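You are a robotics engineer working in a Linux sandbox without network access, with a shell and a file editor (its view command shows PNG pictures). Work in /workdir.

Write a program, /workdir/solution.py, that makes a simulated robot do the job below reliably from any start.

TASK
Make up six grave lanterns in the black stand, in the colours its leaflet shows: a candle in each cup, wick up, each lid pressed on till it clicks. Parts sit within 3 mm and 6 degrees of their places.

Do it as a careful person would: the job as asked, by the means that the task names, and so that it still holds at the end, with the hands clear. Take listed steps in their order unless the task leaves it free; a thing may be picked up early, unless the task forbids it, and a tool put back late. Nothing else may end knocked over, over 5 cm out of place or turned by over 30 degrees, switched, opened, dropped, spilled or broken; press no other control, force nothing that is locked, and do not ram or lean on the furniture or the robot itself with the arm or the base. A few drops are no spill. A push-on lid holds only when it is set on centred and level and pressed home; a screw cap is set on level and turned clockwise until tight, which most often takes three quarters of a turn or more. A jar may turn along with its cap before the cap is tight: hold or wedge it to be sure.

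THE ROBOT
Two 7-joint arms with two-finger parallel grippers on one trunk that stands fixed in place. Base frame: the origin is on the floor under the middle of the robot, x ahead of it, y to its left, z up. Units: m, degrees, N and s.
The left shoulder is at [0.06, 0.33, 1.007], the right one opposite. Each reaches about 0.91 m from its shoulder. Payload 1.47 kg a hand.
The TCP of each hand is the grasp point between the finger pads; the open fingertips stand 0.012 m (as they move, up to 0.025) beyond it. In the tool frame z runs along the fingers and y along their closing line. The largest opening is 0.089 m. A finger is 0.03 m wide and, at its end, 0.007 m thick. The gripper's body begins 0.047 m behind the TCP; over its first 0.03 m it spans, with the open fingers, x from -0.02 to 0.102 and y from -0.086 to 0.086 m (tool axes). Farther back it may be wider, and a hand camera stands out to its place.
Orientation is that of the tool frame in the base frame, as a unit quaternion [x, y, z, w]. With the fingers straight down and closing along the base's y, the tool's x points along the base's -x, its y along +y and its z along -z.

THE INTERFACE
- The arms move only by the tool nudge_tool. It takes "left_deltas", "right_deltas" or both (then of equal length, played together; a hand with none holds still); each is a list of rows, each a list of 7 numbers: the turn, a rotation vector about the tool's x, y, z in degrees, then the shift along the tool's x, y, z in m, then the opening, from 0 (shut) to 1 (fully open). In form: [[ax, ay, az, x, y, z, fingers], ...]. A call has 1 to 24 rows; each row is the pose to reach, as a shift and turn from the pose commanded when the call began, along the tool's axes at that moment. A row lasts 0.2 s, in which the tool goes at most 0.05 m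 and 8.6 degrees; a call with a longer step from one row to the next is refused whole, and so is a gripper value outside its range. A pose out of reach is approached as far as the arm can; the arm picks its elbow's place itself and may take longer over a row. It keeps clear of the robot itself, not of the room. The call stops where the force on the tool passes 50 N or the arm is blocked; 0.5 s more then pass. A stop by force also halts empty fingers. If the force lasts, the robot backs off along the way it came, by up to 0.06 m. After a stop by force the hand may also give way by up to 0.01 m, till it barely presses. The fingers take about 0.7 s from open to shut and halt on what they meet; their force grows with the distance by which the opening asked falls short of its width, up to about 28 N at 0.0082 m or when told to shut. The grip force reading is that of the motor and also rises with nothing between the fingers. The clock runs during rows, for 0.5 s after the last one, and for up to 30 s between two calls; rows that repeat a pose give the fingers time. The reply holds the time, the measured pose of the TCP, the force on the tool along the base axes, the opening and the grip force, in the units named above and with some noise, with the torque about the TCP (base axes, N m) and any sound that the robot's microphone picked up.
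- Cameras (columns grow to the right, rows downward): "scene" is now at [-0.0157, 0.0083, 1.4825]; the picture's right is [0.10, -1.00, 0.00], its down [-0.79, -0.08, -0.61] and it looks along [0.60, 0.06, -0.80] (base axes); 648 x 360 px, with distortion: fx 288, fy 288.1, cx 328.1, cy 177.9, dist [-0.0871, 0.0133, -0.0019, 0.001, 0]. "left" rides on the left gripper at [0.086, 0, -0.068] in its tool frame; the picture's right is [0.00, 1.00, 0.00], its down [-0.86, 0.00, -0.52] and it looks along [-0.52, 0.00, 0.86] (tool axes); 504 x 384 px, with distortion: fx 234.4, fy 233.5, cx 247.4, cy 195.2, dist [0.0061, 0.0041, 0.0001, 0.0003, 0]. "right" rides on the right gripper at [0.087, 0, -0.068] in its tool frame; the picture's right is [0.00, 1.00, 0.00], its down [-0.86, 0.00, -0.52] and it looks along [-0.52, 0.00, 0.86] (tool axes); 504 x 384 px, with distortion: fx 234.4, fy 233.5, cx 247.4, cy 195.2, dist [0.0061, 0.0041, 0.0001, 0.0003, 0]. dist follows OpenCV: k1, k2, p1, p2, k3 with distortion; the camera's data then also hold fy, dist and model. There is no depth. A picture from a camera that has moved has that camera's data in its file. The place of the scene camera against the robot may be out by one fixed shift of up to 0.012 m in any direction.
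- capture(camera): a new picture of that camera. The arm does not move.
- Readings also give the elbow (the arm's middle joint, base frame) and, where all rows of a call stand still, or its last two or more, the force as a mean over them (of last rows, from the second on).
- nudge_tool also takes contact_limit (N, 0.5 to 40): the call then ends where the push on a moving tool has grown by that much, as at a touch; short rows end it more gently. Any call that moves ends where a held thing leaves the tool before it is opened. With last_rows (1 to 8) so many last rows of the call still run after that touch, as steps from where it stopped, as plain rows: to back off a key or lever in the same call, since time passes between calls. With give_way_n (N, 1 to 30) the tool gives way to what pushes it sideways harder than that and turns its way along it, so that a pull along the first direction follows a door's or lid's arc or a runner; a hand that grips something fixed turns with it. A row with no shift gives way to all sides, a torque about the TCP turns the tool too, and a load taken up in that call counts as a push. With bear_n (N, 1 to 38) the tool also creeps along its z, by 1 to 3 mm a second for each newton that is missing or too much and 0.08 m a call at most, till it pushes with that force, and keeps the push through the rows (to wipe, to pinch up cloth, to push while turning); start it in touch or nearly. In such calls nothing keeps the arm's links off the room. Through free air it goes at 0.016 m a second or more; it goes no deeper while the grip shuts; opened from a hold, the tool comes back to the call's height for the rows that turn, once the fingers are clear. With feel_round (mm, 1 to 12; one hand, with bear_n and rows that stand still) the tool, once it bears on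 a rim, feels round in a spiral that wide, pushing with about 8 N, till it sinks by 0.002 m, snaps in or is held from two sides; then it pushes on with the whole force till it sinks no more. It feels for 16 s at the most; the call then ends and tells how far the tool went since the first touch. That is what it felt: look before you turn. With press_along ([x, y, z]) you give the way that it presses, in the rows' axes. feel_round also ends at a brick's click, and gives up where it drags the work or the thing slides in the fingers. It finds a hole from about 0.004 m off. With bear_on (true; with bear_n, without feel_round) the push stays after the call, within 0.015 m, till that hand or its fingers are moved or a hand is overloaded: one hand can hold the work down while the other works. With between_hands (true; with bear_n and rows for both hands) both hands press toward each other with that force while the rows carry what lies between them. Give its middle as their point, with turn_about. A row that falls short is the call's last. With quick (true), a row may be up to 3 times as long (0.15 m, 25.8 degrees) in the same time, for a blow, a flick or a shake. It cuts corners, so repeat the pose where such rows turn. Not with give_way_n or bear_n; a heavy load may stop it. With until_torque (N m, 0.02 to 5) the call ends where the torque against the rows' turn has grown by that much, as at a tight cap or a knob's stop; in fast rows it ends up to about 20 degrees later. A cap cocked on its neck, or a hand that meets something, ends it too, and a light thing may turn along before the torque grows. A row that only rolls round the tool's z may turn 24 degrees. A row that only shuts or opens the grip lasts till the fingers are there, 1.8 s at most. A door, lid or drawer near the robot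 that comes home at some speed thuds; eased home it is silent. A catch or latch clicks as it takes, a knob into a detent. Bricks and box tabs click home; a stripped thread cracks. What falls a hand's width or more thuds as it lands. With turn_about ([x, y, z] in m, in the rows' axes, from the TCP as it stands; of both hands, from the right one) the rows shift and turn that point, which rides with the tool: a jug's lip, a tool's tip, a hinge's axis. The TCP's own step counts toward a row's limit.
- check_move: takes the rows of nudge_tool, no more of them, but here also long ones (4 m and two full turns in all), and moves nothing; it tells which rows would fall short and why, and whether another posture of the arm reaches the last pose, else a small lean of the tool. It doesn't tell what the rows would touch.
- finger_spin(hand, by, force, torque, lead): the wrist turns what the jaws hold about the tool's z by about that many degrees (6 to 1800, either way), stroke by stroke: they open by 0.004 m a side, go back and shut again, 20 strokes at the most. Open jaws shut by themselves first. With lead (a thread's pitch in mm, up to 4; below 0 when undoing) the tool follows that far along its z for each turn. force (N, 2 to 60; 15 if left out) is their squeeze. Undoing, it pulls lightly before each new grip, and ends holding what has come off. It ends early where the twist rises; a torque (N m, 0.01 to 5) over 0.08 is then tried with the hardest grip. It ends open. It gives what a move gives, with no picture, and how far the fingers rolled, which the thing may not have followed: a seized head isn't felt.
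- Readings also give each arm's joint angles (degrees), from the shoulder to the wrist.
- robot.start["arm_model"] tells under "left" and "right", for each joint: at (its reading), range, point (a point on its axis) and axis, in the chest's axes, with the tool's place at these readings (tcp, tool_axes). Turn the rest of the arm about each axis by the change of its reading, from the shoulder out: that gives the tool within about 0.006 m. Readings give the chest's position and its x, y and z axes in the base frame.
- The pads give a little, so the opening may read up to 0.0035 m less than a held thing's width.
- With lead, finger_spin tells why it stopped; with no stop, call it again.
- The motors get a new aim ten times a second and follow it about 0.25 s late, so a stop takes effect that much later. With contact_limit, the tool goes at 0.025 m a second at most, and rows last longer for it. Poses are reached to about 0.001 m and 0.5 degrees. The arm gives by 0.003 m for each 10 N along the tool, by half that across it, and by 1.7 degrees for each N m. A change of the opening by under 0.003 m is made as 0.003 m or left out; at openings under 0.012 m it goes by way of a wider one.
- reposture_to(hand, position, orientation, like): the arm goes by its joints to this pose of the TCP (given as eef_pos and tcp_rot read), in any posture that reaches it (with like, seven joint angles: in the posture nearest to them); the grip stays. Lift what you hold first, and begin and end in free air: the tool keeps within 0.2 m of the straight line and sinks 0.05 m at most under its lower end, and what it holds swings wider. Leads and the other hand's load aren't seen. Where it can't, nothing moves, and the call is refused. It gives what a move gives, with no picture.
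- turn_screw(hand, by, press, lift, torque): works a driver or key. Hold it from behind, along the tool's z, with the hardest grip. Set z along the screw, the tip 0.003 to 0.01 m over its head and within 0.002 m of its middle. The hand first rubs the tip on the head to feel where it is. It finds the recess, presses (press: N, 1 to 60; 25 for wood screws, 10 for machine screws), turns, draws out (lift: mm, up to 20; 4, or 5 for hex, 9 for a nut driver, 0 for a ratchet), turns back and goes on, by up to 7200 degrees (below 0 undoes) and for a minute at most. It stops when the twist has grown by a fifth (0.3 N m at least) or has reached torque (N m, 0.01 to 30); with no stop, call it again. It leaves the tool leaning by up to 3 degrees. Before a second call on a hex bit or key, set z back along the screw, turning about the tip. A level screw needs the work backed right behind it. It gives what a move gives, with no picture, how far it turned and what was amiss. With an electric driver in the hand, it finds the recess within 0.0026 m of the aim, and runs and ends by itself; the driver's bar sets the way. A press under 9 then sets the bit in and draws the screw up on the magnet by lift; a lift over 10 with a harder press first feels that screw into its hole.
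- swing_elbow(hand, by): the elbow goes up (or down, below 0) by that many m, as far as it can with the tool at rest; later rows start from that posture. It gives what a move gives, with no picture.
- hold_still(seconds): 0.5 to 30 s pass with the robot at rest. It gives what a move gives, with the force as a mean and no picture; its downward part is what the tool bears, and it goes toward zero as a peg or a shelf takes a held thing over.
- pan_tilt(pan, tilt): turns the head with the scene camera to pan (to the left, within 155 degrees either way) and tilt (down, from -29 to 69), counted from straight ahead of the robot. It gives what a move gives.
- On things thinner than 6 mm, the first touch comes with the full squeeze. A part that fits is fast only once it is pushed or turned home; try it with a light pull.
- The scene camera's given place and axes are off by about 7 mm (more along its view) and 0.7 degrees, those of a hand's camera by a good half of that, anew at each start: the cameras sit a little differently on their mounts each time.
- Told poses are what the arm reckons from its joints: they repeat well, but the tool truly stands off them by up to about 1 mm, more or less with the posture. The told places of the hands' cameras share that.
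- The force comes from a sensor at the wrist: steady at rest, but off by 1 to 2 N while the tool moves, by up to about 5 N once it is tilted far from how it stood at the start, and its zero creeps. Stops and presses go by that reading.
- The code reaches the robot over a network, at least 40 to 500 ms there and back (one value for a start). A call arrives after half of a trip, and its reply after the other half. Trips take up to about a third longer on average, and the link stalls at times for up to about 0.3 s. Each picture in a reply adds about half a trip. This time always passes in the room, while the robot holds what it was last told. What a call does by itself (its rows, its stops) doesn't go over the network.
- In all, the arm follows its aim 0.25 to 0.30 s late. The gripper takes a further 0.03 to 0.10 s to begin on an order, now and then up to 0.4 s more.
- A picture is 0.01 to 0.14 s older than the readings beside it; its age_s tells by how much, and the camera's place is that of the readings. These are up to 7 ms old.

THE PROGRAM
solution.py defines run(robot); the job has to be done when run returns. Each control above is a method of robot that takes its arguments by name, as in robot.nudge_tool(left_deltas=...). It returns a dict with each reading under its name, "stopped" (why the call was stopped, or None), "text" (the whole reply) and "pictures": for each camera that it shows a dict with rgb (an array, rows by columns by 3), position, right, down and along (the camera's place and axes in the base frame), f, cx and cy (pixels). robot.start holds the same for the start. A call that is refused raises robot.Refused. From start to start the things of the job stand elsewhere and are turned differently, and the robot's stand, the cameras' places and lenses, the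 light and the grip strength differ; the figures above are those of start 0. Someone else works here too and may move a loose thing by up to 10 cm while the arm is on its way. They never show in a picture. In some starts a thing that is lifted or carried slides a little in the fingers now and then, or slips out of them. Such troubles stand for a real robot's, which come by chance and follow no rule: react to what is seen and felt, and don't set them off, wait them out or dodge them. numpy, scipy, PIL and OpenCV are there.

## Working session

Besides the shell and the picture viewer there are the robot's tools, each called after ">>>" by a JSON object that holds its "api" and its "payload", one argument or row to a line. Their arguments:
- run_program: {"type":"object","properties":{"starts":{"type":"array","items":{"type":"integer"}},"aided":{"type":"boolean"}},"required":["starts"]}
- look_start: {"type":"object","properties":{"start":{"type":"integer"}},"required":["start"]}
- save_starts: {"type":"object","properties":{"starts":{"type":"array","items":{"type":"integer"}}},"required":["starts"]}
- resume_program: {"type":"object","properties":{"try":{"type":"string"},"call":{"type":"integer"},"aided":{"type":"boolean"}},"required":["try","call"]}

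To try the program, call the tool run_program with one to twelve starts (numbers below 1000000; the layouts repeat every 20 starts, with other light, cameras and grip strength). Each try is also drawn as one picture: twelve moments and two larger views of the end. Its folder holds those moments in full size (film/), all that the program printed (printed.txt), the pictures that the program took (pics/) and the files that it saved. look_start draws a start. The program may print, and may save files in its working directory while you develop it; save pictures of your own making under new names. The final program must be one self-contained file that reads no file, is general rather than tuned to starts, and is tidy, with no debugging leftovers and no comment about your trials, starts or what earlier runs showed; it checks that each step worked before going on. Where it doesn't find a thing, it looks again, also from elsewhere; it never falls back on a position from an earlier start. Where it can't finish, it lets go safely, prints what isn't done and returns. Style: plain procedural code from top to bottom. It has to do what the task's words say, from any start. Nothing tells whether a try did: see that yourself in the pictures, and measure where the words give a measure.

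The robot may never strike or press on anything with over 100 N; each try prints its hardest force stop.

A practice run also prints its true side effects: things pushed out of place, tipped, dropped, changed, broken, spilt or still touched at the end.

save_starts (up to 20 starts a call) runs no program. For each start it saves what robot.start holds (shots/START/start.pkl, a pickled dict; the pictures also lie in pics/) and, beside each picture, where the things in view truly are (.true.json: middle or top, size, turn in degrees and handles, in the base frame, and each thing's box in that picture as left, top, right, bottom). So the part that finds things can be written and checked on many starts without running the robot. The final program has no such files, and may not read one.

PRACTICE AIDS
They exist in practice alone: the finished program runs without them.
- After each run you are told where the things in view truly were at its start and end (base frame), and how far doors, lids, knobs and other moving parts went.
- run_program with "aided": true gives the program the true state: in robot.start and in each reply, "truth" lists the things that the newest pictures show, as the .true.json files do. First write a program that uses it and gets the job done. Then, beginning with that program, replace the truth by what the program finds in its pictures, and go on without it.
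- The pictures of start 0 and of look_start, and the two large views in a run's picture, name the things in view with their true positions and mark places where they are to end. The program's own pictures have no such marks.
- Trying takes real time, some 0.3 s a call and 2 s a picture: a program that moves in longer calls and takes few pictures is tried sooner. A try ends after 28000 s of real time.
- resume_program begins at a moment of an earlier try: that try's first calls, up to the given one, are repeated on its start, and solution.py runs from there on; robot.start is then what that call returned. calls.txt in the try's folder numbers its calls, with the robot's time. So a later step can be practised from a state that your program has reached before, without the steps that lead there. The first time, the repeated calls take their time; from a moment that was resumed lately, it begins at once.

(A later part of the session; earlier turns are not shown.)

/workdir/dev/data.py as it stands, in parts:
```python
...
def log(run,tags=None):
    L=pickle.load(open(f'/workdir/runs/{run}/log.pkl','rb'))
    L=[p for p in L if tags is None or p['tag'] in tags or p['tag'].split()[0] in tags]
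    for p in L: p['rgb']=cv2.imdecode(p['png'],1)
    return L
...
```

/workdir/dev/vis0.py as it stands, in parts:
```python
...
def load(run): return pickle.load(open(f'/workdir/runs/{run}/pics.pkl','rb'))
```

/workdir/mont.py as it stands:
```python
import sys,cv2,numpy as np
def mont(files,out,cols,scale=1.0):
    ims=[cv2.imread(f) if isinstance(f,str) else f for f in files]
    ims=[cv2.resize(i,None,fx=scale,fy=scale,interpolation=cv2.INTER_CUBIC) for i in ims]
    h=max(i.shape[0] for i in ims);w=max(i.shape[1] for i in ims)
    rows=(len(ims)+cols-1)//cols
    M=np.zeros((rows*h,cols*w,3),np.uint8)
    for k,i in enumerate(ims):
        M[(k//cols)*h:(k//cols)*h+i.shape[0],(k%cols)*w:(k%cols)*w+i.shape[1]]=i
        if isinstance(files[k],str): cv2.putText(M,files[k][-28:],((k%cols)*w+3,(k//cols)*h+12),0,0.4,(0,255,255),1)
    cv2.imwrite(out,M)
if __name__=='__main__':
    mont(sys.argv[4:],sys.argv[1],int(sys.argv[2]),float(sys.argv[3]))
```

```bash
cd /workdir/dev; cat dbg.py x4.py brief.sh ed.py; ls /workdir; ls /workdir/runs 2>/dev/null | tail -20
```

```text
# ---- dev wrappers
import pickle as _pk, time as _time, traceback as _tb
_LOG=[];_OUT=[];_DEPTH=[0];_JOB=[None]
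def _fmt(v):
        if 'robot' in v: return ''
        if 'image' in v: return 'pic%d'%v.get('n',-1)
        if 'foot' in v: return '%s@%s%s%s'%(v['colour'],_fmt(v['foot']),'' if v['axis'][2]>.9999 else '^'+str(v['axis'].round(2)),' s%.2f'%v['score'] if 'score' in v else '')
        if 'cost' in v: return '%s seat%s cost%.1f %s'%(v['hand'],v.get('seat'),v['cost'],_fmt(v.get('part')))
    if isinstance(v,np.ndarray):
        if v.shape==(3,3): return 'h%.0f/l%.0f'%tuple(heading_lean(v))
        return '('+','.join('%.1f'%(x*1000) for x in v.ravel()[:3])+(' %.1f'%v[3] if v.size==4 else '')+')'
    if isinstance(v,(list,tuple)): return '['+' '.join(_fmt(x) for x in v[:8])+']' if not(v and isinstance(v[0],dict) and 'image' in v[0]) else 'pics%s'%[p['n'] for p in v]
    if isinstance(v,(float,np.floating)): return '%.3f'%v
    return str(v)
def _say(*a): _OUT.append('  '*_DEPTH[0]+' '.join(map(str,a)))
def _wrap(name,post=None,args=True):
    f=globals().get(name)
    if f is None: return
    def g(*a,**k):
        i=len(_OUT);_say(name,*([_fmt(x) for x in a] if args else []));_DEPTH[0]+=1
        try: r=f(*a,**k)
        finally: _DEPTH[0]-=1
        _OUT[i]+=' -> '+_fmt(r)+(' | '+post(r,*a) if post else '');return r
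    globals()[name]=g
_tp=take_picture
def take_picture(job,hand):
    robot=job['robot'];_JOB[0]=job
    class R:
        def hold_still(s,**k): return robot.hold_still(**k)
        def capture(s,camera):
            r=robot.capture(camera=camera);p=dict(r['pictures'][camera]);p['png']=cv2.imencode('.png',p.pop('rgb'))[1]
            p.update(cam=hand,tag=_tb.extract_stack()[-4].name,truth=r.get('truth',[]),reading={k:v for k,v in job['reading'].items() if k not in('pictures','truth','text')},state=_pk.dumps({k:v for k,v in job.items() if k not in('robot','reading','clutter','bare')}));_LOG.append(p);return r
    job['robot']=R()
    try: p=_tp(job,hand)
    finally: job['robot']=robot
    p['n']=len(_LOG)-1;return p
_note=note
def note(job,reply):
    if reply['stopped'] and 'as much as was asked' not in reply['stopped']: _say('!! STOP t',reply['time'],reply['stopped'][:160])
    if reply.get('heard'): _say('heard t',reply['time'],reply['heard'])
    return _note(job,reply)
_fo=follow
def follow(job,hand,poses,step=0.035,**o):
    r=_fo(job,hand,poses,step,**o)
    if o: _say('guarded',r,'left %.1f'%((tool_pose(job,hand)[0]-poses[-1][0])[2]*1000),job['reading'][hand+'_contact_force'],'t',job['reading']['time'],'J',np.round(job['reading'][hand+'_joint angles']).astype(int))
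    return r
_se=send
def send(job,hand,steps,**o):
    if 'bear_n' in o:_say('bear',o['bear_n'])
    return _se(job,hand,steps,**o)
_re=reachable
def reachable(*a):
    r=_re(*a)
    if not r:_say('!! unreachable',a[1],_fmt(a[2][-1]),np.round(a[0]['reading'][a[1]+'_joint angles']))
    return r
_tr=travel
def travel(*a):
    r=_tr(*a)
    if not r:_say('!! travel failed',*map(_fmt,a[:4]))
    return r
_lp=look_past_load
def look_past_load(job,hand):
    h=job['held'][hand];p=_lp(job,hand);g=job['held'][hand]
    if g is not h and g:_say('!! slid pic',p['n'],_fmt(g['foot']-h['foot']),'%.1f deg'%np.degrees(np.arccos(min(1,g['axis']@h['axis']))))
    return p
def _sg(r,job,pic,part,*a):
    o=without(resting_parts(job),part);q=r or part
    return _fmt(q['foot']-part['foot'])+' m%.2f/%.2f'%match(pic,q,unhidden(pic,q,o))+' pic%d'%pic['n']+('' if r else ' !!')
def _ls(r,job,pics,seat):
    if r is None: return '!!' if len(pics)==1 else ''
    st=job['stacks'][seat];d=r-seat_place(job,seat)
    if st: m=st[2 if len(st)==3 else 0];q=agreement(pics,dict(m,foot=np.r_[r[:2],m['foot'][2]]),resting_parts(job),.25)
    else: q=ring_share(pics[0],job['stand']+[*d,0],np.repeat(np.arange(6)==seat,28))
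    return _fmt(d)+' q%.2f'%q
_bad=lambda r,*a:'' if r else '!!'
_wrap('sight',_sg,False);_wrap('locate_seat',_ls)
_wrap('calibrate',lambda r,job,pics:_fmt(job['stand'])+str([(job['mount'][h]*1000).round(1).tolist() for h in HANDS])+str([round(float(ring_share(p,job['stand'])),2) for p in pics[:6]]),False)
_wrap('review',lambda r,job,*a:'missing %s min %.2f'%(missing(job),min([p.get('score',1) for p in job['loose']]+[1]))+' '+_fmt([p for p in job['loose'] if not upright(p)]))
for _n in('pick_up','put_in','lower_in','set_down','follow_stand'): _wrap(_n,_bad)
def _sd(r,job,pics,part,*a):
    if part['kind']=='candle': q='%s'%[round(float(sample(p['white'],project(p,part['foot']+.064*UP+.011*circle(16))).mean()),2) for p in pics]
    else:
        o=resting_parts(job);s=fit_part(pics,part,np.diag([.004,.004,.001,0,0,0]),CLOSE_REACHES,o);q='a%.2f d%.1f'%(agreement(pics,s,o,.25),1000*np.linalg.norm(s['foot']-part['foot']))
    return q+('' if r or a else ' !!')
_wrap('seated',_sd)
for _n in('choose_move','press_lid','inspect_stand','look_around','recover','fly_over','choose_grip','make_handy','find_stray','top_mark','hand_over','reseat_lid'): _wrap(_n)
_run=run
def run(robot):
    t=_time.process_time()
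    try: (globals().get('_test') or _run)(robot)
    except Exception: _OUT.append('!! '+_tb.format_exc()[-900:])
    finally:
        open('trace.txt','w').write('\n'.join(_OUT));job=_JOB[0] or {}
        _pk.dump(_LOG,open('log.pkl','wb'));_pk.dump({k:job[k].astype(np.float16) for k in('clutter','bare') if k in job},open('map.pkl','wb'))
        print('\n'.join(l.strip()[:110] if 'Traceback' not in l else l for l in _OUT if '!!' in l)[-1000:]);print('cpu %.0f pics %d'%(_time.process_time()-t,len(_LOG)))
# turns a candle and a cup over by a false verdict; first lid is pressed too lightly twice; three drops over the stand
_rw=right_way_round;_todo=['candle','cup'];_sv=survey;_soft=[6]
def survey(job):
    r=_sv(job)
    for p in job['loose']: p['unsure']=True
    return r
def right_way_round(pic,part):
    r=_rw(pic,part)
    if part['kind'] in _todo: _todo.remove(part['kind']);_say('!! FAKEFLIP');return flipped(r)
    if r['axis']@part['axis']<0: _say('!! flipped')
    return r
_s2=send
def send(job,hand,steps,**o):
    if 'bear_n' in o and _soft[0]>0: _soft[0]-=1;o['bear_n']=3
    return _s2(job,hand,steps,**o)
_drops={'cup':[4],'candle':[3],'lid':[4]};_count={}
_lp2=look_past_load
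def look_past_load(job,hand):
    p=_lp2(job,hand)
    if _tb.extract_stack()[-2].name=='put_in':
        k=job['held'][hand]['kind'];_count[k]=_count.get(k,0)+1
        if _count[k] in _drops[k]:
            _say('!! TESTDROP',k);o=job['opening'][hand];set_fingers(job,hand,o+.02);set_fingers(job,hand,o)
    return p
#!/bin/bash
for d in "$@"; do echo == $d; grep -E "TESTDROP|FAKEFLIP|flipped|^make_handy|choose_grip|hand_over|STOP|set_down|sight -> None|^review|find_stray|travel failed|seated.*!!|follow_stand.*!!|lower_in.*!!|  pick_up.*!!" /workdir/runs/$d/trace.txt | sed -E 's/pick_up.*/PUfail/; s/ -> None$//; s/pics\[[^]]*\]//; s/choose_grip.*->/g/; s/^ +//; s/make_handy  /MH /; s/set_down  (left|right) -> True \| /SD/; s/min [01].*//; s/; the commanded.*//; s/([0-9]{2,3})\.[0-9]([,)])/\1\2/g' | uniq | tr '\n' ';' | sed -E 's/!! (TESTDROP|FAKE)/\n&/g' | cut -c1-${W:-700}; echo; done
import re
def sub(f,a,b):
    s=open(f).read();assert s.count(a)==1,(f,a,s.count(a));open(f,'w').write(s.replace(a,b))
def func(f,name,new):
    s=open(f).read();m=re.search(r'^def %s\(.*?(?=^\S|\Z)'%name,s[:],re.S|re.M)
    i=s.index('def %s('%name);m=re.search(r'\n\n\n(?=\S)|\n\Z',s[i:]);j=i+m.end()
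    tail=m.group(0)
    open(f,'w').write(s[:i]+(new.strip('\n')+tail if new.strip() else '')+s[j:])
dev
mont.py
pics
runs
shots
solution.py
start0
tmp
015_start26
016_start40
016_start42
016_start43
016_start44
016_start45
016_start46
016_start47
016_start48
016_start49
016_start50
017_start31
017_start33
018_start35
018_start37
018_start38
019_start32
019_start34
019_start36
019_start39
```

```bash
cd /workdir/dev; W=1500 ./brief.sh 019_start36 019_start32
```

```text
== 019_start36
review   -> None | missing [] ;
!! FAKEFLIP;MH red@(416,205,817)^[-0. -0. -1.] s0.97;g [0.001 left h-40/l0];hand_over  left;SD;!! flipped;MH red@(441,-247,817)^[-0. -0. -1.] s0.97;g [0.000 right h0/l0];hand_over  right;SD;
!! TESTDROP cup;MH yellow@(419,60,774)^[-0.56  0.83  0.03] s0.93;g [4.996 right h-66/l50];PUfail;MH yellow@(419,61,774)^[-0.57  0.82  0.03] s0.93;g [5.163 right h35/l0];PUfail;MH yellow@(411,55,774)^[-0.59  0.81  0.02] s0.93;g [5.708 right h36/l5];SD;MH yellow@(469,203,773)^[-0.83 -0.55  0.02] s0.93;g [1.014 left h34/l45];PUfail;MH yellow@(462,211,773)^[-0.84 -0.54  0.02] s0.93;g [1.013 left h33/l45];SD;
!! FAKEFLIP;MH white@(514,-285,812)^[-0. -0. -1.] s0.94;g [0.000 right h10/l0];hand_over  right;SD;!! flipped;MH white@(558,208,812)^[-0. -0. -1.] s0.94;g [0.000 left h-30/l0];hand_over  left;SD;
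!! TESTDROP candle;find_stray   white -> white@(550,48,790)^[-0.44 -0.06  0.9 ] s0.93;MH white@(550,48,790)^[-0.44 -0.06  0.9 ] s0.93;g [18.026 left h-82/l0];MH white@(550,48,790)^[-0.44 -0.06  0.9 ] s0.93;g [18.026 left h-82/l0];MH white@(550,48,790)^[-0.44 -0.06  0.9 ] s0.93;g [18.026 left h-82/l0];MH white@(550,48,790)^[-0.44 -0.06  0.9 ] s0.93;g [18.026 left h-82/l0];MH white@(550,48,790)^[-0.44 -0.06  0.9 ] s0.93;g [18.026 left h-82/l0];MH white@(550,48,790)^[-0.44 -0.06  0.9 ] s0.93;g [18.026 left h-82/l0];MH white@(550,48,790)^[-0.44 -0.06  0.9 ] s0.93;g [18.026 left h-82/l0];MH white@(550,48,790)^[-0.44 -0.06  0.9 ] s0.93;g [18.026 left h-82/l0];MH gold@(531,-75,833);g [0.600 left h-40/l-10];PUfail;sight -> None | (0.0,0.0,0.0) m0.46/1.00 pic114 !!;review   -> None | missing ['gold'] ;lower_in  right (532,-74,770) h48/l-0 -> False | !!;set_down  right -> False | !!;!! STOP t 1535.5 stopped in row 10 (right hand): the force on the tool passed its limit at 72 N (the readings are from after the stop);!! travel failed  right (511,-199,802) h16/l-0;!! STOP t 1540.2 stopped in row 3 (right hand): the force on the tool passed its limit at 68 N (the readings are from after the stop);!! travel failed  right (464,-247,802) h-29/l-0;!! travel failed  right (439,-152,802) h85/l-0;!! STOP t 1560.7 stopped in row 2 (right hand): the force on the tool passed its limit at 54 N (the readings are from after the stop);!! travel failed  right (512,-199,802) h-64/l-0;!! travel failed  rig

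== 019_start32
review   -> None | missing [] ;
!! FAKEFLIP;MH red@(438,229,807)^[-0. -0. -1.] s0.96;g [0.000 right h60/l0];hand_over  right;SD;!! flipped;MH red@(488,135,808)^[-0. -0. -1.] s0.96;g [0.000 right h50/l0];hand_over  right;SD;
!! TESTDROP cup;MH yellow@(529,40,763)^[-0.87  0.49  0.04] s0.89;g [3.180 right h151/l-15];PUfail;!! travel failed  right (493,60,853) h151/l-15;MH yellow@(529,40,763)^[-0.87  0.49  0.04] s0.89;g [4.087 left h-29/l-10];SD;MH yellow@(519,121,764)^[-0.91  0.41  0.  ] s0.89;g [1.151 right h-24/l50];SD;
!! FAKEFLIP;MH white@(430,51,802)^[-0. -0. -1.] s0.99;g [0.000 left h-40/l0];hand_over  left;SD;sight -> None | (0.0,0.0,0.0) m0.00/1.00 pic69 !!;MH white@(507,47,756)^[ 0.69  0.72 -0.  ] s1.00;g [17.892 left h36/l55];MH white@(507,47,756)^[ 0.69  0.72 -0.  ] s1.00;g [17.892 left h36/l55];MH white@(507,47,756)^[ 0.69  0.72 -0.  ] s1.00;g [17.892 left h36/l55];MH white@(507,47,756)^[ 0.69  0.72 -0.  ] s1.00;g [17.892 left h36/l55];MH white@(507,47,756)^[ 0.69  0.72 -0.  ] s1.00;g [17.892 left h36/l55];MH white@(507,47,756)^[ 0.69  0.72 -0.  ] s1.00;g [17.892 left h36/l55];MH white@(507,47,756)^[ 0.69  0.72 -0.  ] s1.00;g [17.892 left h36/l55];MH white@(507,47,756)^[ 0.69  0.72 -0.  ] s1.00;g [17.892 left h36/l55];
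!! TESTDROP candle;MH white@(402,208,756)^[ 0.85  0.53 -0.  ] s0.96;g [0.299 left h32/l-25];PUfail;!! flipped;MH white@(470,-21,757)^[ 0.91 -0.42 -0.04] s0.93;g [5.727 right h65/l0];PUfail;!! flipped;MH white@(455,240,756)^[-0.85 -0.52  0.  ] s0.96;g [1.273 left h32/l50];PUfail;!! STOP t 1106.5 stopped in row 5 (left hand): the held thing left the tool;MH white@(403,202,756)^[ 0.85  0.53 -0.01] s0.99;g [0.307 left h32/l-25];PUfail;!! flipped;MH white@(528,-49,755)^[-0.9   0.44  0.04] s0.93;g [5.854 right h64/l0];PUfail;MH white@(456,234,755)^[-0.86 -0.51  0.02] s0.99;g [1.108 left h31/l45];SD;MH white@(528,-49,755)^[-0.9   0.44  0.04] s0.93;g [6.179 left h-116/l0];PUfail;MH white@(536,-49,755)^[-0.92  0.39  0.04] s0.93;g [12.943 right h67/l5];g [0.000 right h50/l0];SD;MH white@(536,-49,755)^[-0.92  0.39  0.04] s0.93;g [1.188 right h-23/l45];SD;MH gold@(607,11,823);g [0.600 left h-30/l10];PUfail;!! flipped;MH gold@(614,7.5,851)^[ 0.  0. -1.];g [0.277 left h-30/l-5];PUfail;MH gold@(620,4.6,851)^[ 0.  0. -1.];g [0.349 right h-30/l-5];PUfail;sight -> None | (0.0,0.0,0.0) m0.44/1.00 pic134 !!;review   -> None | missing ['gold'] ;
!! TESTDROP lid;seated   white@(607,11,764) -> False | [0.01, 0.04, 0.0] !!;find_stray   gold -> gold@(789,153,818)^[0.01 0.97 0.25] s0.44;find_stray   white -> white@(778,199,699)^[-0.08  0.52  0.85] s0.41;find_stray   gold -> gold@(788,153,820)^[0.02 0.98 0.19] s0.49;find_stray   white -> white@(778,197,699)^[-0.08  0.54  0.84] s0.45;
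```

```bash
cd /workdir/runs/019_start39; grep -n "TESTDROP" trace.txt; awk '/TESTDROP cup/{f=1} f' trace.txt | grep -v "^choose_move" | cut -c1-190 | head -130
```

```text
82:  !! TESTDROP cup
332:  !! TESTDROP candle
671:  !! TESTDROP lid
  !! TESTDROP cup
  locate_seat  pics[42] 3 -> (623.9,-32.6,757.9) | (0.2,-0.5,0.0) q1.00
recover  left -> None
  look_around  left (584.4,-22.8,921.6) -> None
    review  pics[43, 44, 45] -> None | missing ['yellow'] min 0.88 []
inspect_stand  -> None
  follow_stand  pics[46, 47, 48] -> True | 
    locate_seat  pics[46, 47, 48] 0 -> (544.8,-30.6,781.9) | (1.0,0.3,0.0) q0.95
    locate_seat  pics[46, 47, 48] 1 -> (546.2,49.5,781.9) | (1.3,0.4,0.0) q1.00
    locate_seat  pics[46, 47, 48] 2 -> (547.1,129.0,781.9) | (0.9,-0.0,0.0) q1.00
    locate_seat  pics[46, 47, 48] 3 -> None | 
    locate_seat  pics[46, 47, 48] 4 -> (625.7,47.9,757.9) | (0.7,0.1,0.0) q1.00
    locate_seat  pics[46, 47, 48] 5 -> (626.8,128.1,757.9) | (0.7,0.3,0.0) q1.00
    locate_seat  pics[46, 47, 48] 0 -> (544.8,-30.6,781.9) | (0.0,0.2,0.0) q0.95
    locate_seat  pics[46, 47, 48] 1 -> (546.2,49.5,781.9) | (0.3,0.2,0.0) q1.00
    locate_seat  pics[46, 47, 48] 2 -> (547.1,129.0,781.9) | (0.1,-0.2,0.0) q1.00
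    locate_seat  pics[46, 47, 48] 3 -> None | 
    locate_seat  pics[46, 47, 48] 4 -> (625.7,47.9,757.9) | (-0.2,-0.2,0.0) q1.00
    locate_seat  pics[46, 47, 48] 5 -> (626.8,128.1,757.9) | (-0.2,0.0,0.0) q1.00
  seated  pics[46, 47, 48] red@(544.7,-30.7,781.9) -> True | a0.94 d0.2
  seated  pics[46, 47, 48] blue@(545.9,49.3,781.9) -> True | a1.00 d0.6
  seated  pics[46, 47, 48] red@(547.1,129.2,781.9) -> True | a1.00 d0.4
  seated  pics[46, 47, 48] yellow@(624.7,-31.9,757.9) 0.600 -> False | a0.40 d7.2
  seated  pics[46, 47, 48] yellow@(627.0,128.1,757.9) 0.600 -> False | a0.00 d0.0
  review  pics[46, 47, 48] -> None | missing ['yellow'] min 0.88 []
  find_stray  pics[46, 47, 48] yellow -> yellow@(656.2,-25.6,792.3)^[-1.   -0.06  0.01] s0.93
make_handy  yellow@(656.2,-25.6,792.3)^[-1.   -0.06  0.01] s0.93 -> None
  choose_grip  yellow@(656.2,-25.6,792.3)^[-1.   -0.06  0.01] s0.93 -> [4.234 right h4/l0]
  pick_up  right yellow@(656.2,-25.6,792.3)^[-1.   -0.06  0.01] s0.93 h4/l0 -> False | !!
    sight -> yellow@(657.7,-24.7,792.7)^[-1.   -0.06 -0.  ] s0.93 | (1.5,0.9,0.3) m0.92/1.00 pic49
    !! flipped
  recover  left -> None
  recover  right -> None
make_handy  yellow@(587.8,-29.2,792.6)^[1.   0.06 0.  ] s0.93 -> None
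  choose_grip  yellow@(587.8,-29.2,792.6)^[1.   0.06 0.  ] s0.93 -> [4.203 right h4/l5]
  pick_up  right yellow@(587.8,-29.2,792.6)^[1.   0.06 0.  ] s0.93 h4/l5 -> True | 
    sight -> yellow@(586.2,-29.3,792.9)^[ 1.    0.06 -0.01] s0.93 | (-1.6,-0.2,0.2) m0.95/1.00 pic50
    guarded True left 0.5 [-0.5, 0.0, 0.2] t 518.2 J [-10  56  56  85 -54  62  54]
    sight -> yellow@(586.1,-28.9,792.8)^[ 1.    0.06 -0.  ] s0.93 | (-0.2,0.4,-0.1) m0.80/0.99 pic51
  recover  left -> None
  recover  right -> None
    set_down  right -> True | 
      guarded False left 10.5 [-0.5, 0.1, -0.3] t 531.3 J [-10  62  46  72 -50  63  75]
make_handy  yellow@(674.5,-109.1,762.4)^[ 0.84 -0.54 -0.  ] s0.93 -> None
  choose_grip  yellow@(674.5,-109.1,762.4)^[ 0.84 -0.54 -0.  ] s0.93 -> [4.496 right h-33/l20]
  pick_up  right yellow@(674.5,-109.1,762.4)^[ 0.84 -0.54 -0.  ] s0.93 h-33/l20 -> False | !!
    sight -> None | (0.0,0.0,0.0) m0.01/1.00 pic53 !!
    look_around  right (703.3,-127.5,773.1) -> None
      review  pics[54, 55, 56] -> None | missing [] min 0.88 [yellow@(686.4,-85.9,761.2)^[ 0.87 -0.5   0.03] s0.99]
  recover  left -> None
  recover  right -> None
make_handy  yellow@(686.4,-85.9,761.2)^[ 0.87 -0.5   0.03] s0.99 -> None
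  choose_grip  yellow@(686.4,-85.9,761.2)^[ 0.87 -0.5   0.03] s0.99 -> [5.315 right h-30/l45]
  pick_up  right yellow@(686.4,-85.9,761.2)^[ 0.87 -0.5   0.03] s0.99 h-30/l45 -> True | 
    sight -> yellow@(686.5,-85.5,761.3)^[ 0.87 -0.5   0.03] s0.99 | (0.1,0.4,0.1) m1.00/1.00 pic57
    guarded True left 0.1 [-0.3, 0.3, 0.2] t 568.1 J [  3  54  34  88 -93  56 116]
    sight -> yellow@(686.6,-85.4,761.6)^[ 0.87 -0.5   0.02] s0.99 | (0.0,0.1,0.3) m0.69/0.96 pic58
  recover  left -> None
  recover  right -> None
    set_down  right -> True | 
      guarded False left 9.5 [-0.4, 0.3, 0.4] t 584.8 J [ 13  64  32  66 -75  80 125]
make_handy  yellow@(688.1,-96.8,762.4)^[ 0.46 -0.89  0.  ] s0.99 -> None
  choose_grip  yellow@(688.1,-96.8,762.4)^[ 0.46 -0.89  0.  ] s0.99 -> [5.504 right h-63/l45]
  pick_up  right yellow@(688.1,-96.8,762.4)^[ 0.46 -0.89  0.  ] s0.99 h-63/l45 -> True | 
    sight -> yellow@(686.6,-96.3,762.2)^[ 0.45 -0.89  0.  ] s0.99 | (-1.4,0.5,-0.1) m0.96/1.00 pic60
    guarded True left 0.3 [-0.2, 0.3, 0.0] t 597.5 J [ 14  64  31  66 -75  81 126]
    sight -> yellow@(687.3,-96.0,762.3)^[ 0.43 -0.9  -0.  ] s0.99 | (0.6,0.3,0.1) m0.67/0.98 pic61
  recover  left -> None
  recover  right -> None
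    set_down  right -> True | 
      !! slid pic 62 (-1.4,0.1,1.2) 0.3 deg
      guarded False left 7.8 [-0.2, 0.1, 0.3] t 610.1 J [ 14  64  31  66 -75  81 125]
make_handy  yellow@(688.1,-96.8,762.4)^[ 0.46 -0.89 -0.  ] s0.99 -> None
  choose_grip  yellow@(688.1,-96.8,762.4)^[ 0.46 -0.89 -0.  ] s0.99 -> [5.493 right h-63/l45]
  pick_up  right yellow@(688.1,-96.8,762.4)^[ 0.46 -0.89 -0.  ] s0.99 h-63/l45 -> False | !!
    sight -> yellow@(680.6,-101.0,762.3)^[ 0.44 -0.9   0.  ] s0.99 | (-7.4,-4.2,-0.1) m0.95/1.00 pic63
  recover  left -> None
  recover  right -> None
make_handy  yellow@(680.6,-101.0,762.3)^[ 0.44 -0.9   0.  ] s0.99 -> None
  choose_grip  yellow@(680.6,-101.0,762.3)^[ 0.44 -0.9   0.  ] s0.99 -> [11.407 right h-154/l-15]
  pick_up  right yellow@(680.6,-101.0,762.3)^[ 0.44 -0.9   0.  ] s0.99 h-154/l-15 -> True | 
    sight -> yellow@(679.5,-102.1,762.1)^[ 0.48 -0.88  0.01] s0.99 | (-1.1,-1.1,-0.2) m0.95/1.00 pic64
    guarded True left 0.0 [-0.7, 0.2, -0.1] t 629.9 J [ 19  43  -2  94   9  28 164]
    sight -> yellow@(681.1,-101.5,762.5)^[ 0.48 -0.87 -0.01] s0.99 | (1.6,0.6,0.3) m0.73/0.73 pic65
  recover  left -> None
  recover  right -> None
    set_down  right -> True | 
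      !! unreachable right [(704.5,-127.8,770.5) h147/l0] [ 20.  36.  -4.  93.   8.  36. 166.]
      !! unreachable right [(704.5,-127.8,770.5) h147/l0] [-17.  -6. -16. 108.  -2.  63.   2.]
      !! travel failed  right (704.5,-127.8,800.5) h147/l0
      guarded False left 14.7 [-0.4, -0.1, 0.6] t 655.2 J [12 54  9 68 -8 58 54]
make_handy  yellow@(686.5,-158.3,762.7)^[ 0.5   0.87 -0.01] s0.99 -> None
  choose_grip  yellow@(686.5,-158.3,762.7)^[ 0.5   0.87 -0.01] s0.99 -> [4.676 right h60/l30]
  pick_up  right yellow@(686.5,-158.3,762.7)^[ 0.5   0.87 -0.01] s0.99 h60/l30 -> True | 
    sight -> yellow@(682.9,-158.9,762.3)^[0.52 0.85 0.  ] s0.99 | (-3.5,-0.7,-0.4) m0.87/1.00 pic67
    guarded True left 0.1 [-0.8, 0.2, 0.2] t 669.8 J [-15  49  33  98   2  20 -57]
    sight -> yellow@(683.1,-158.3,762.1)^[0.53 0.85 0.01] s0.99 | (0.2,0.6,-0.3) m0.67/0.96 pic68
  recover  left -> None
  recover  right -> None
    set_down  right -> True | 
      guarded False left 9.6 [-0.4, 0.2, 0.2] t 691.5 J [ 36  52 -15  80 -24  47  96]
make_handy  yellow@(683.5,-99.7,762.4)^[ 0.59 -0.81  0.  ] s0.99 -> None
  choose_grip  yellow@(683.5,-99.7,762.4)^[ 0.59 -0.81  0.  ] s0.99 -> [4.659 left h-54/l30]
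  pick_up  left yellow@(683.5,-99.7,762.4)^[ 0.59 -0.81  0.  ] s0.99 h-54/l30 -> False | !!
    sight -> yellow@(682.4,-101.4,762.6)^[ 0.57 -0.82 -0.01] s0.99 | (-1.1,-1.7,0.2) m0.95/1.00 pic70
    !! flipped
  recover  left -> None
  recover  right -> None
make_handy  yellow@(722.1,-159.0,762.2)^[-0.57  0.82  0.01] s0.99 -> None
  choose_grip  yellow@(722.1,-159.0,762.2)^[-0.57  0.82  0.01] s0.99 -> [2.420 right h125/l-25]
  pick_up  right yellow@(722.1,-159.0,762.2)^[-0.57  0.82  0.01] s0.99 h125/l-25 -> True | 
    sight -> yellow@(721.9,-160.4,764.3)^[-0.56  0.83 -0.05] s0.99 | (-0.2,-1.3,2.1) m0.87/1.00 pic71
    guarded True left -0.8 [-0.5, 0.0, 0.1] t 735.2 J [-11  70  63  74 -86  81 -65]
    sight -> yellow@(723.8,-160.7,763.4)^[-0.57  0.82 -0.02] s0.99 | (1.9,-0.3,-0.9) m0.63/0.85 pic72
  recover  left -> None
  recover  right -> None
    set_down  right -> True | 
      guarded False left 9.1 [-0.5, -0.2, 0.5] t 749.4 J [-51  98  79  96 -68  32 -40]
pick_up  left yellow@(519.7,395.7,736.3) s0.96 h28/l0 -> True | 
  sight -> yellow@(521.0,395.4,736.2) s0.96 | (1.3,-0.3,-0.1) m0.84/1.00 pic74
  top_mark pic74 yellow@(521.0,395.4,736.2) s0.96 -> 2.582
  guarded True left -0.4 [0.5, -0.1, 0.4] t 770.4 J [-74  43  69 125 -55  52  57]
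  sight -> yellow@(520.5,395.3,735.9) s0.96 | (-0.5,-0.1,-0.3) m0.75/0.92 pic75
put_in  left 5 h-20/l0 -> True | 
  locate_seat  pics[76] 5 -> (626.8,127.5,757.9) | (-0.3,-0.6,0.0) q1.00
  lower_in  left (626.8,127.5,757.9) h-20/l-0 -> True | 
    guarded False left 4.1 [0.4, 0.2, 1.3] t 792.3 J [-26  58  64  91 -56  68  31]
  seated  pics[77] yellow@(626.8,127.5,757.9) -> True | a0.86 d0.6
pick_up  right yellow@(699.9,-136.1,735.9) s0.99 h-33/l10 -> False | !!
  sight -> yellow@(695.5,-145.6,735.8) s0.99 | (-4.4,-9.5,-0.1) m0.84/1.00 pic78
```

```bash
cd /workdir/runs/019_start39; sed -n 211,335p trace.txt | grep -v "^choose_move" | cut -c1-170 | head -120; tail -20 trace.txt | cut -c1-170
```

```text
pick_up  right yellow@(699.9,-136.1,735.9) s0.99 h-33/l10 -> False | !!
  sight -> yellow@(695.5,-145.6,735.8) s0.99 | (-4.4,-9.5,-0.1) m0.84/1.00 pic78
  top_mark pic78 yellow@(695.5,-145.6,735.8) s0.99 -> -0.208
  !! flipped
recover  right -> None
make_handy  yellow@(695.5,-145.6,805.8)^[-0. -0. -1.] s0.99 -> None
  choose_grip  yellow@(695.5,-145.6,805.8)^[-0. -0. -1.] s0.99 -> [0.853 right h-20/l10]
  pick_up  right yellow@(695.5,-145.6,805.8)^[-0. -0. -1.] s0.99 h-20/l10 -> False | !!
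    sight -> yellow@(693.8,-144.5,805.8)^[ 0.  0. -1.] s0.99 | (-1.7,1.1,0.0) m0.74/1.00 pic79
    guarded True left 0.4 [-0.3, 0.0, 0.1] t 817.7 J [-19  60  54  84 -62  60  70]
    sight -> None | (0.0,0.0,0.0) m0.36/0.88 pic80 !!
  recover  left -> None
  recover  right -> None
make_handy  red@(714.5,171.3,735.1) s0.95 -> None
  choose_grip  red@(714.5,171.3,735.1) s0.95 -> [0.908 left h-60/l40]
  pick_up  left red@(714.5,171.3,735.1) s0.95 h-60/l40 -> True | 
    sight -> red@(714.8,171.0,734.9) s0.95 | (0.3,-0.3,-0.2) m0.79/1.00 pic81
    top_mark pic81 red@(714.8,171.0,734.9) s0.95 -> 4.226
    guarded True left -0.0 [-0.5, -1.0, 0.2] t 844.3 J [-50  83  73  96 -68  35 -26]
    sight -> red@(714.5,170.3,734.3) s0.95 | (-0.3,-0.6,-0.6) m0.89/0.86 pic82
  recover  left -> None
    set_down  left -> True | 
      !! slid pic 83 (-3.3,-0.1,2.4) 0.5 deg
      guarded False left 4.9 [-0.4, -0.5, 0.5] t 859.9 J [-79  78  72 127 -76  30 -22]
  recover  right -> None
pick_up  left red@(583.9,256.0,735.9) s0.95 h-8/l5 -> True | 
  sight -> red@(586.3,254.9,735.7) s0.95 | (2.3,-1.1,-0.2) m0.88/1.00 pic84
  top_mark pic84 red@(586.3,254.9,735.7) s0.95 -> 4.197
  guarded True left -0.1 [0.1, 0.1, 0.0] t 872.7 J [-51  51  67 114 -61  54  39]
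  sight -> red@(585.3,254.7,735.6) s0.95 | (-1.0,-0.2,-0.1) m0.83/0.94 pic85
put_in  left 4 h4/l5 -> True | 
  locate_seat  pics[86] 4 -> (625.0,47.7,757.9) | (-0.9,-0.4,0.0) q1.00
  lower_in  left (625.0,47.7,757.9) h4/l5 -> True | 
    guarded False left 3.7 [0.5, 0.1, 0.9] t 890.5 J [-14  56  58  88 -56  63  61]
  seated  pics[87] red@(625.0,47.7,757.9) -> True | a0.91 d0.7
pick_up  left white@(490.7,243.9,736.9) s0.97 h-11/l0 -> False | !!
  sight -> white@(492.3,243.4,736.8) s0.97 | (1.6,-0.5,-0.1) m1.00/1.00 pic88
  top_mark pic88 white@(492.3,243.4,736.8) s0.97 -> 4.368
  !! FAKEFLIP
recover  left -> None
make_handy  white@(492.3,243.4,800.8)^[-0. -0. -1.] s0.97 -> None
  choose_grip  white@(492.3,243.4,800.8)^[-0. -0. -1.] s0.97 -> [0.041 left h30/l-5]
  pick_up  left white@(492.3,243.4,800.8)^[-0. -0. -1.] s0.97 h30/l-5 -> False | !!
    sight -> white@(491.4,243.2,800.8)^[ 0.  0. -1.] s0.97 | (-1.0,-0.2,-0.1) m1.00/1.00 pic89
    guarded True left -0.0 [0.2, 0.0, 0.7] t 909.3 J [-55  40  65 128 -47  48  73]
    sight -> None | (0.0,0.0,0.0) m0.39/0.77 pic90 !!
  recover  left -> None
  recover  right -> None
make_handy  white@(491.4,243.2,800.8)^[ 0.  0. -1.] s0.97 -> None
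  choose_grip  white@(491.4,243.2,800.8)^[ 0.  0. -1.] s0.97 -> [0.139 right h50/l10]
  pick_up  right white@(491.4,243.2,800.8)^[ 0.  0. -1.] s0.97 h50/l10 -> True | 
    sight -> white@(490.4,243.7,800.7)^[ 0.  0. -1.] s0.97 | (-1.0,0.5,-0.0) m0.98/1.00 pic91
    guarded True left -0.4 [-0.5, -0.1, 0.2] t 935.5 J [ 27  66  47  66 -52  57  26]
    sight -> white@(490.3,243.6,800.2)^[ 0.  0. -1.] s0.97 | (-0.0,-0.1,-0.6) m0.93/0.55 pic92
  hand_over  right -> None
    guarded True left 0.0 [-2.1, -1.7, 2.1] t 975.9 J [-71  95  94 145  16  16 -13]
  recover  left -> None
    set_down  left -> True | 
      guarded False left 17.6 [0.3, 0.0, 0.7] t 1014.6 J [-58  45  74 121 -53  58  36]
  recover  right -> None
pick_up  left white@(640.7,334.6,736.6) s0.96 h0/l0 -> False | !!
  sight -> white@(642.1,334.1,736.6) s0.96 | (1.4,-0.5,-0.0) m0.98/1.00 pic95
  top_mark pic95 white@(642.1,334.1,736.6) s0.96 -> 5.674
  guarded True left -0.4 [0.4, -0.2, 0.3] t 1029.4 J [-48  54  63  96 -53  64  31]
  sight -> white@(641.5,334.2,736.3) s0.96 | (-0.6,0.0,-0.3) m0.79/1.00 pic96
  !! STOP t 1033.3 stopped in row 5 (left hand): the held thing left the tool; the commanded pose is now the measured one
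recover  left -> None
  look_around  left (642.4,334.6,878.2) -> None
    review  pics[97, 98, 99] -> None | missing [] min 0.88 [yellow@(693.8,-144.5,805.8)^[ 0.  0. -1.] s0.99 white@(619.8,229.9,753.4)^[-0.94  0.34  0.04] s0.99]
make_handy  white@(619.8,229.9,753.4)^[-0.94  0.34  0.04] s0.99 -> None
  choose_grip  white@(619.8,229.9,753.4)^[-0.94  0.34  0.04] s0.99 -> [3.172 right h-10/l50]
  pick_up  right white@(619.8,229.9,753.4)^[-0.94  0.34  0.04] s0.99 h-10/l50 -> True | 
    sight -> white@(619.3,230.8,753.0)^[-0.94  0.32  0.04] s0.99 | (-0.5,1.0,-0.4) m1.00/1.00 pic100
    top_mark pic100 white@(619.3,230.8,753.0)^[-0.94  0.32  0.04] s0.99 -> 4.672
    guarded True left 1.0 [-0.3, 0.4, 0.2] t 1074.4 J [-107  -73  150   55  -29   45   96]
    sight -> white@(619.4,231.0,752.6)^[-0.94  0.33  0.05] s0.99 | (0.1,0.1,-0.4) m0.90/0.95 pic101
  recover  left -> None
  recover  right -> None
    set_down  right -> True | 
      !! slid pic 102 (1.7,-3.8,5.1) 5.9 deg
      guarded False left 5.7 [0.0, 0.3, 0.4] t 1096.9 J [-102  -64  149   58    0   57  -99]
pick_up  left white@(640.4,339.8,736.5) s0.98 h1/l0 -> True | 
  sight -> white@(641.1,340.0,736.4) s0.98 | (0.7,0.2,-0.0) m0.98/1.00 pic103
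  top_mark pic103 white@(641.1,340.0,736.4) s0.98 -> 4.272
  guarded True left 0.3 [0.2, 0.1, 0.4] t 1123.0 J [-51  57  66  96 -56  67  33]
  sight -> white@(640.9,339.7,736.1) s0.98 | (-0.2,-0.3,-0.3) m0.81/1.00 pic104
put_in  left 0 h-37/l0 -> True | 
  locate_seat  pics[105] 0 -> (545.0,-30.4,781.9) | (0.3,0.3,0.0) q1.00
  lower_in  left (545.0,-30.4,781.9) h-37/l0 -> True | 
    guarded True left 0.2 [0.5, 0.2, 0.1] t 1143.0 J [-10  55  71  87 -53  76  29]
  seated  pics[106] white@(545.0,-30.4,785.9) -> True | [1.0]
pick_up  left white@(481.6,263.3,735.9) s0.99 h-9/l0 -> True | 
  sight -> white@(474.6,263.9,735.9) s0.99 | (-7.0,0.6,0.0) m1.00/1.00 pic107
  top_mark pic107 white@(474.6,263.9,735.9) s0.99 -> 4.346
  guarded True left 0.5 [0.4, 0.1, 0.2] t 1160.1 J [-72  46  84 134 -58  57  41]
  sight -> white@(474.4,263.7,735.8) s0.99 | (-0.1,-0.3,-0.1) m0.83/1.00 pic108
put_in  left 1 h-30/l0 -> True | 
  locate_seat  pics[109] 1 -> (546.5,49.5,781.9) | (0.7,0.2,0.0) q1.00
  lower_in  left (546.5,49.5,781.9) h-30/l0 -> True | 
    guarded True left 0.4 [0.4, -0.2, 0.0] t 1177.4 J [-25  49  73  99 -49  71  30]
  seated  pics[110] white@(546.5,49.5,785.9) -> True | [1.0]
pick_up  left white@(618.2,432.9,736.6) s0.99 h-20/l0 -> True | 
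  sight -> white@(620.3,432.3,736.6) s0.99 | (2.1,-0.6,-0.0) m0.98/1.00 pic111
  top_mark pic111 white@(620.3,432.3,736.6) s0.99 -> 4.329
  guarded True left -0.1 [0.5, 0.1, 0.4] t 1194.3 J [-62  56  67 100 -56  66   3]
  sight -> white@(619.2,432.8,736.2) s0.99 | (-1.1,0.4,-0.3) m0.84/1.00 pic112
put_in  left 4 h-36/l0 -> False | !!
  !! slid pic 113 (-1.4,0.0,1.2) 0.9 deg
  !! TESTDROP candle
  locate_seat  pics[113] 4 -> (625.0,47.7,757.9) | (-0.9,-0.4,0.0) q1.00
recover  left -> None
  look_around  left (592.4,72.7,940.3) -> None
  follow_stand  pics[257, 258, 259] -> True | 
    locate_seat  pics[257, 258, 259] 0 -> (544.6,-30.7,781.9) | (0.5,-0.0,0.0) q0.99
    locate_seat  pics[257, 258, 259] 1 -> (545.6,49.6,781.9) | (0.4,0.3,0.0) q1.00
    locate_seat  pics[257, 258, 259] 2 -> (546.9,129.3,781.9) | (0.5,0.0,0.0) q0.96
    locate_seat  pics[257, 258, 259] 3 -> (623.7,-31.4,757.9) | (-0.4,0.5,0.0) q0.77
    locate_seat  pics[257, 258, 259] 4 -> (625.4,47.3,757.9) | (0.2,-0.9,0.0) q0.93
    locate_seat  pics[257, 258, 259] 5 -> (626.8,128.1,757.9) | (0.4,-0.1,0.0) q1.00
    locate_seat  pics[257, 258, 259] 0 -> (544.6,-30.7,781.9) | (0.5,-0.1,0.0) q0.99
    locate_seat  pics[257, 258, 259] 1 -> (545.6,49.6,781.9) | (0.1,0.2,0.0) q1.00
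    locate_seat  pics[257, 258, 259] 2 -> (546.9,129.3,781.9) | (0.0,-0.1,0.0) q0.96
    locate_seat  pics[257, 258, 259] 3 -> (623.7,-31.4,757.9) | (-0.5,0.6,0.0) q0.78
    locate_seat  pics[257, 258, 259] 4 -> (625.3,47.3,757.9) | (-0.2,-0.8,0.0) q0.93
    locate_seat  pics[257, 258, 259] 5 -> (626.8,128.1,757.9) | (-0.0,0.1,0.0) q1.00
  seated  pics[257, 258, 259] gold@(544.1,-30.6,844.9) -> True | a0.99 d0.5
  seated  pics[257, 258, 259] gold@(545.5,49.4,844.9) -> True | a1.00 d0.6
  seated  pics[257, 258, 259] gold@(546.8,129.4,844.9) -> True | a0.96 d0.3
  seated  pics[257, 258, 259] gold@(624.1,-32.0,820.9) -> True | a0.78 d0.7
  seated  pics[257, 258, 259] gold@(625.5,48.0,820.9) -> True | a0.93 d0.9
  review  pics[257, 258, 259] -> None | missing [] min 0.87 [yellow@(693.8,-144.5,805.8)^[ 0.  0. -1.] s0.99]
choose_move  0 [5] -> None
```

```bash
cd /workdir/dev; cat data.py; python - <<'E'
import pickle,cv2,numpy as np,os
L=pickle.load(open('/workdir/runs/019_start39/log.pkl','rb'))
ims=[]
for n in (78,79,80,74):
    im=cv2.imdecode(L[n]['png'],1)[...,::-1]
    ims.append(im)
    print(n,[t for t in L[n]['truth'] if 'yellow' in str(t)][:2])
os.system('rm -f /workdir/tmp/*.png')
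cv2.imwrite('/workdir/tmp/a.png',np.vstack([np.hstack(ims[:2]),np.hstack(ims[2:])]))
E
```

```text
import pickle,cv2,numpy as np,sys,glob
sys.path.insert(0,'/workdir')
from mont import mont
RUNS=['007_start10']+[f'009_start{s}' for s in (0,3,7,12,16,19,14,2)]
def log(run,tags=None):
    L=pickle.load(open(f'/workdir/runs/{run}/log.pkl','rb'))
    L=[p for p in L if tags is None or p['tag'] in tags or p['tag'].split()[0] in tags]
    for p in L: p['rgb']=cv2.imdecode(p['png'],1)
    return L
def bgr(p): return np.ascontiguousarray(p['rgb'][...,::-1])
import types
def lib():
    m=types.ModuleType('sol');src=''.join(open(f).read() for f in sorted(glob.glob('/workdir/dev/p[0-9]*.py'),key=lambda f:f.split('/')[-1].split('_')[0]));open('/workdir/tmp/lib.py','w').write(src);exec(compile(src,'/workdir/tmp/lib.py','exec'),m.__dict__);return m
def newjob(): return dict(tint={},mount={c:np.zeros(6) for c in('left','right','scene')},loose=[],stacks=[[] for _ in range(6)])
def pic(S,job,p):
    job['robot']=types.SimpleNamespace(capture=lambda camera:{'pictures':{camera:p}});job['reading']=p['reading'];return S.take_picture(job,p['cam'])
def tstand(L):
    t=[t for p in L for t in p['truth'] if 'stand' in t['name']][0];return np.array([*t['centre'][:2],t['foot_top_z'][0],t['yaw']])
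def show(p): return np.ascontiguousarray(p['image'][...,::-1].clip(0,255).astype(np.uint8))
np.set_printoptions(suppress=True,linewidth=200)

def tparts(L):
    out=[]
    for p in L:
        for t in p['truth']:
            k=t['name'].split()[-1]
            if k in('cup','candle','lid'):
                c={'candle':'white','lid':'gold'}.get(k,t['name'].split()[0]);f=np.array([*t['centre'][:2],t['foot_top_z'][0]])
                if all(np.linalg.norm(f-o['foot'])>.003 for o in out): out.append(dict(kind=k,colour=c,foot=f,axis=np.array([0,0,1.]),tilt=t['tilt'],centre=np.array(t['centre'])))
    return out
def loadrun(S,run,tags):
    CAL=pickle.load(open('/workdir/tmp/cal.pkl','rb'));job=newjob();job['stand'],job['mount'],job['tint']=CAL[run];job['table']=job['stand'][2]
    L=log(run,tags);return job,L,[pic(S,job,p) for p in L]
def crop(S,p,part,size=250,txt='',half=None,others=()):
    clear=S.unhidden(p,part,others);pts,n,f,w,seen=S.trace_part(p,part,.005,clear);px=S.project(p,pts);c=(px.min(0)+px.max(0))/2;h=half or (px.max(0)-px.min(0)).max()*.65;k=size/2/h
    M=np.array([[k,0,size/2-k*c[0]],[0,k,size/2-k*c[1]]]);im=cv2.warpAffine(show(p),M,(size,size),flags=cv2.INTER_CUBIC)
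    for a,b,ww,s in zip(px,px+f[:,None]*n,w,seen):
        cv2.circle(im,tuple((M@[*a,1]).round().astype(int).tolist()),1,(0,255,0) if s else (255,128,0),-1)
        if ww>.5: cv2.circle(im,tuple((M@[*b,1]).round().astype(int).tolist()),1,(255,0,255),-1)
    cv2.putText(im,txt,(2,12),0,.4,(0,255,255),1);return im
def load2(S,run,idx):
    L=pickle.load(open(f'/workdir/runs/{run}/log.pkl','rb'));idx=[i%len(L) for i in idx];job=pickle.loads(L[idx[-1]]['state']);job.update({k:v.astype(float) for k,v in pickle.load(open(f'/workdir/runs/{run}/map.pkl','rb')).items()})
    P=[]
    for i in idx: p=L[i];p['rgb']=cv2.imdecode(p['png'],1);P.append(dict(pic(S,job,p),n=i))
    return job,P
78 [{'name': 'yellow lantern cup', 'centre': [0.627, 0.128, 0.793], 'size': [0.054, 0.054, 0.07], 'yaw': -146.0, 'tilt': 0, 'foot_top_z': [0.758, 0.828]}, {'name': 'yellow lantern cup', 'centre': [0.695, -0.146, 0.771], 'size': [0.054, 0.054, 0.07], 'yaw': 129.0, 'tilt': 180, 'foot_top_z': [0.736, 0.806]}]
79 [{'name': 'yellow lantern cup', 'centre': [0.627, 0.128, 0.793], 'size': [0.054, 0.054, 0.07], 'yaw': -146.0, 'tilt': 0, 'foot_top_z': [0.758, 0.828]}, {'name': 'yellow lantern cup', 'centre': [0.695, -0.146, 0.771], 'size': [0.054, 0.054, 0.07], 'yaw': 129.0, 'tilt': 180, 'foot_top_z': [0.736, 0.806]}]
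80 [{'name': 'yellow lantern cup', 'centre': [0.627, 0.128, 0.793], 'size': [0.054, 0.054, 0.07], 'yaw': -146.0, 'tilt': 0, 'foot_top_z': [0.758, 0.828]}, {'name': 'yellow lantern cup', 'centre': [0.695, -0.146, 0.771], 'size': [0.054, 0.054, 0.07], 'yaw': 129.0, 'tilt': 180, 'foot_top_z': [0.736, 0.806]}]
74 [{'name': 'yellow lantern cup', 'centre': [0.521, 0.395, 0.771], 'size': [0.054, 0.054, 0.07], 'yaw': -98.0, 'tilt': 0, 'foot_top_z': [0.736, 0.806]}, {'name': 'yellow lantern cup', 'centre': [0.695, -0.146, 0.771], 'size': [0.054, 0.054, 0.07], 'yaw': 129.0, 'tilt': 180, 'foot_top_z': [0.736, 0.806]}]
```

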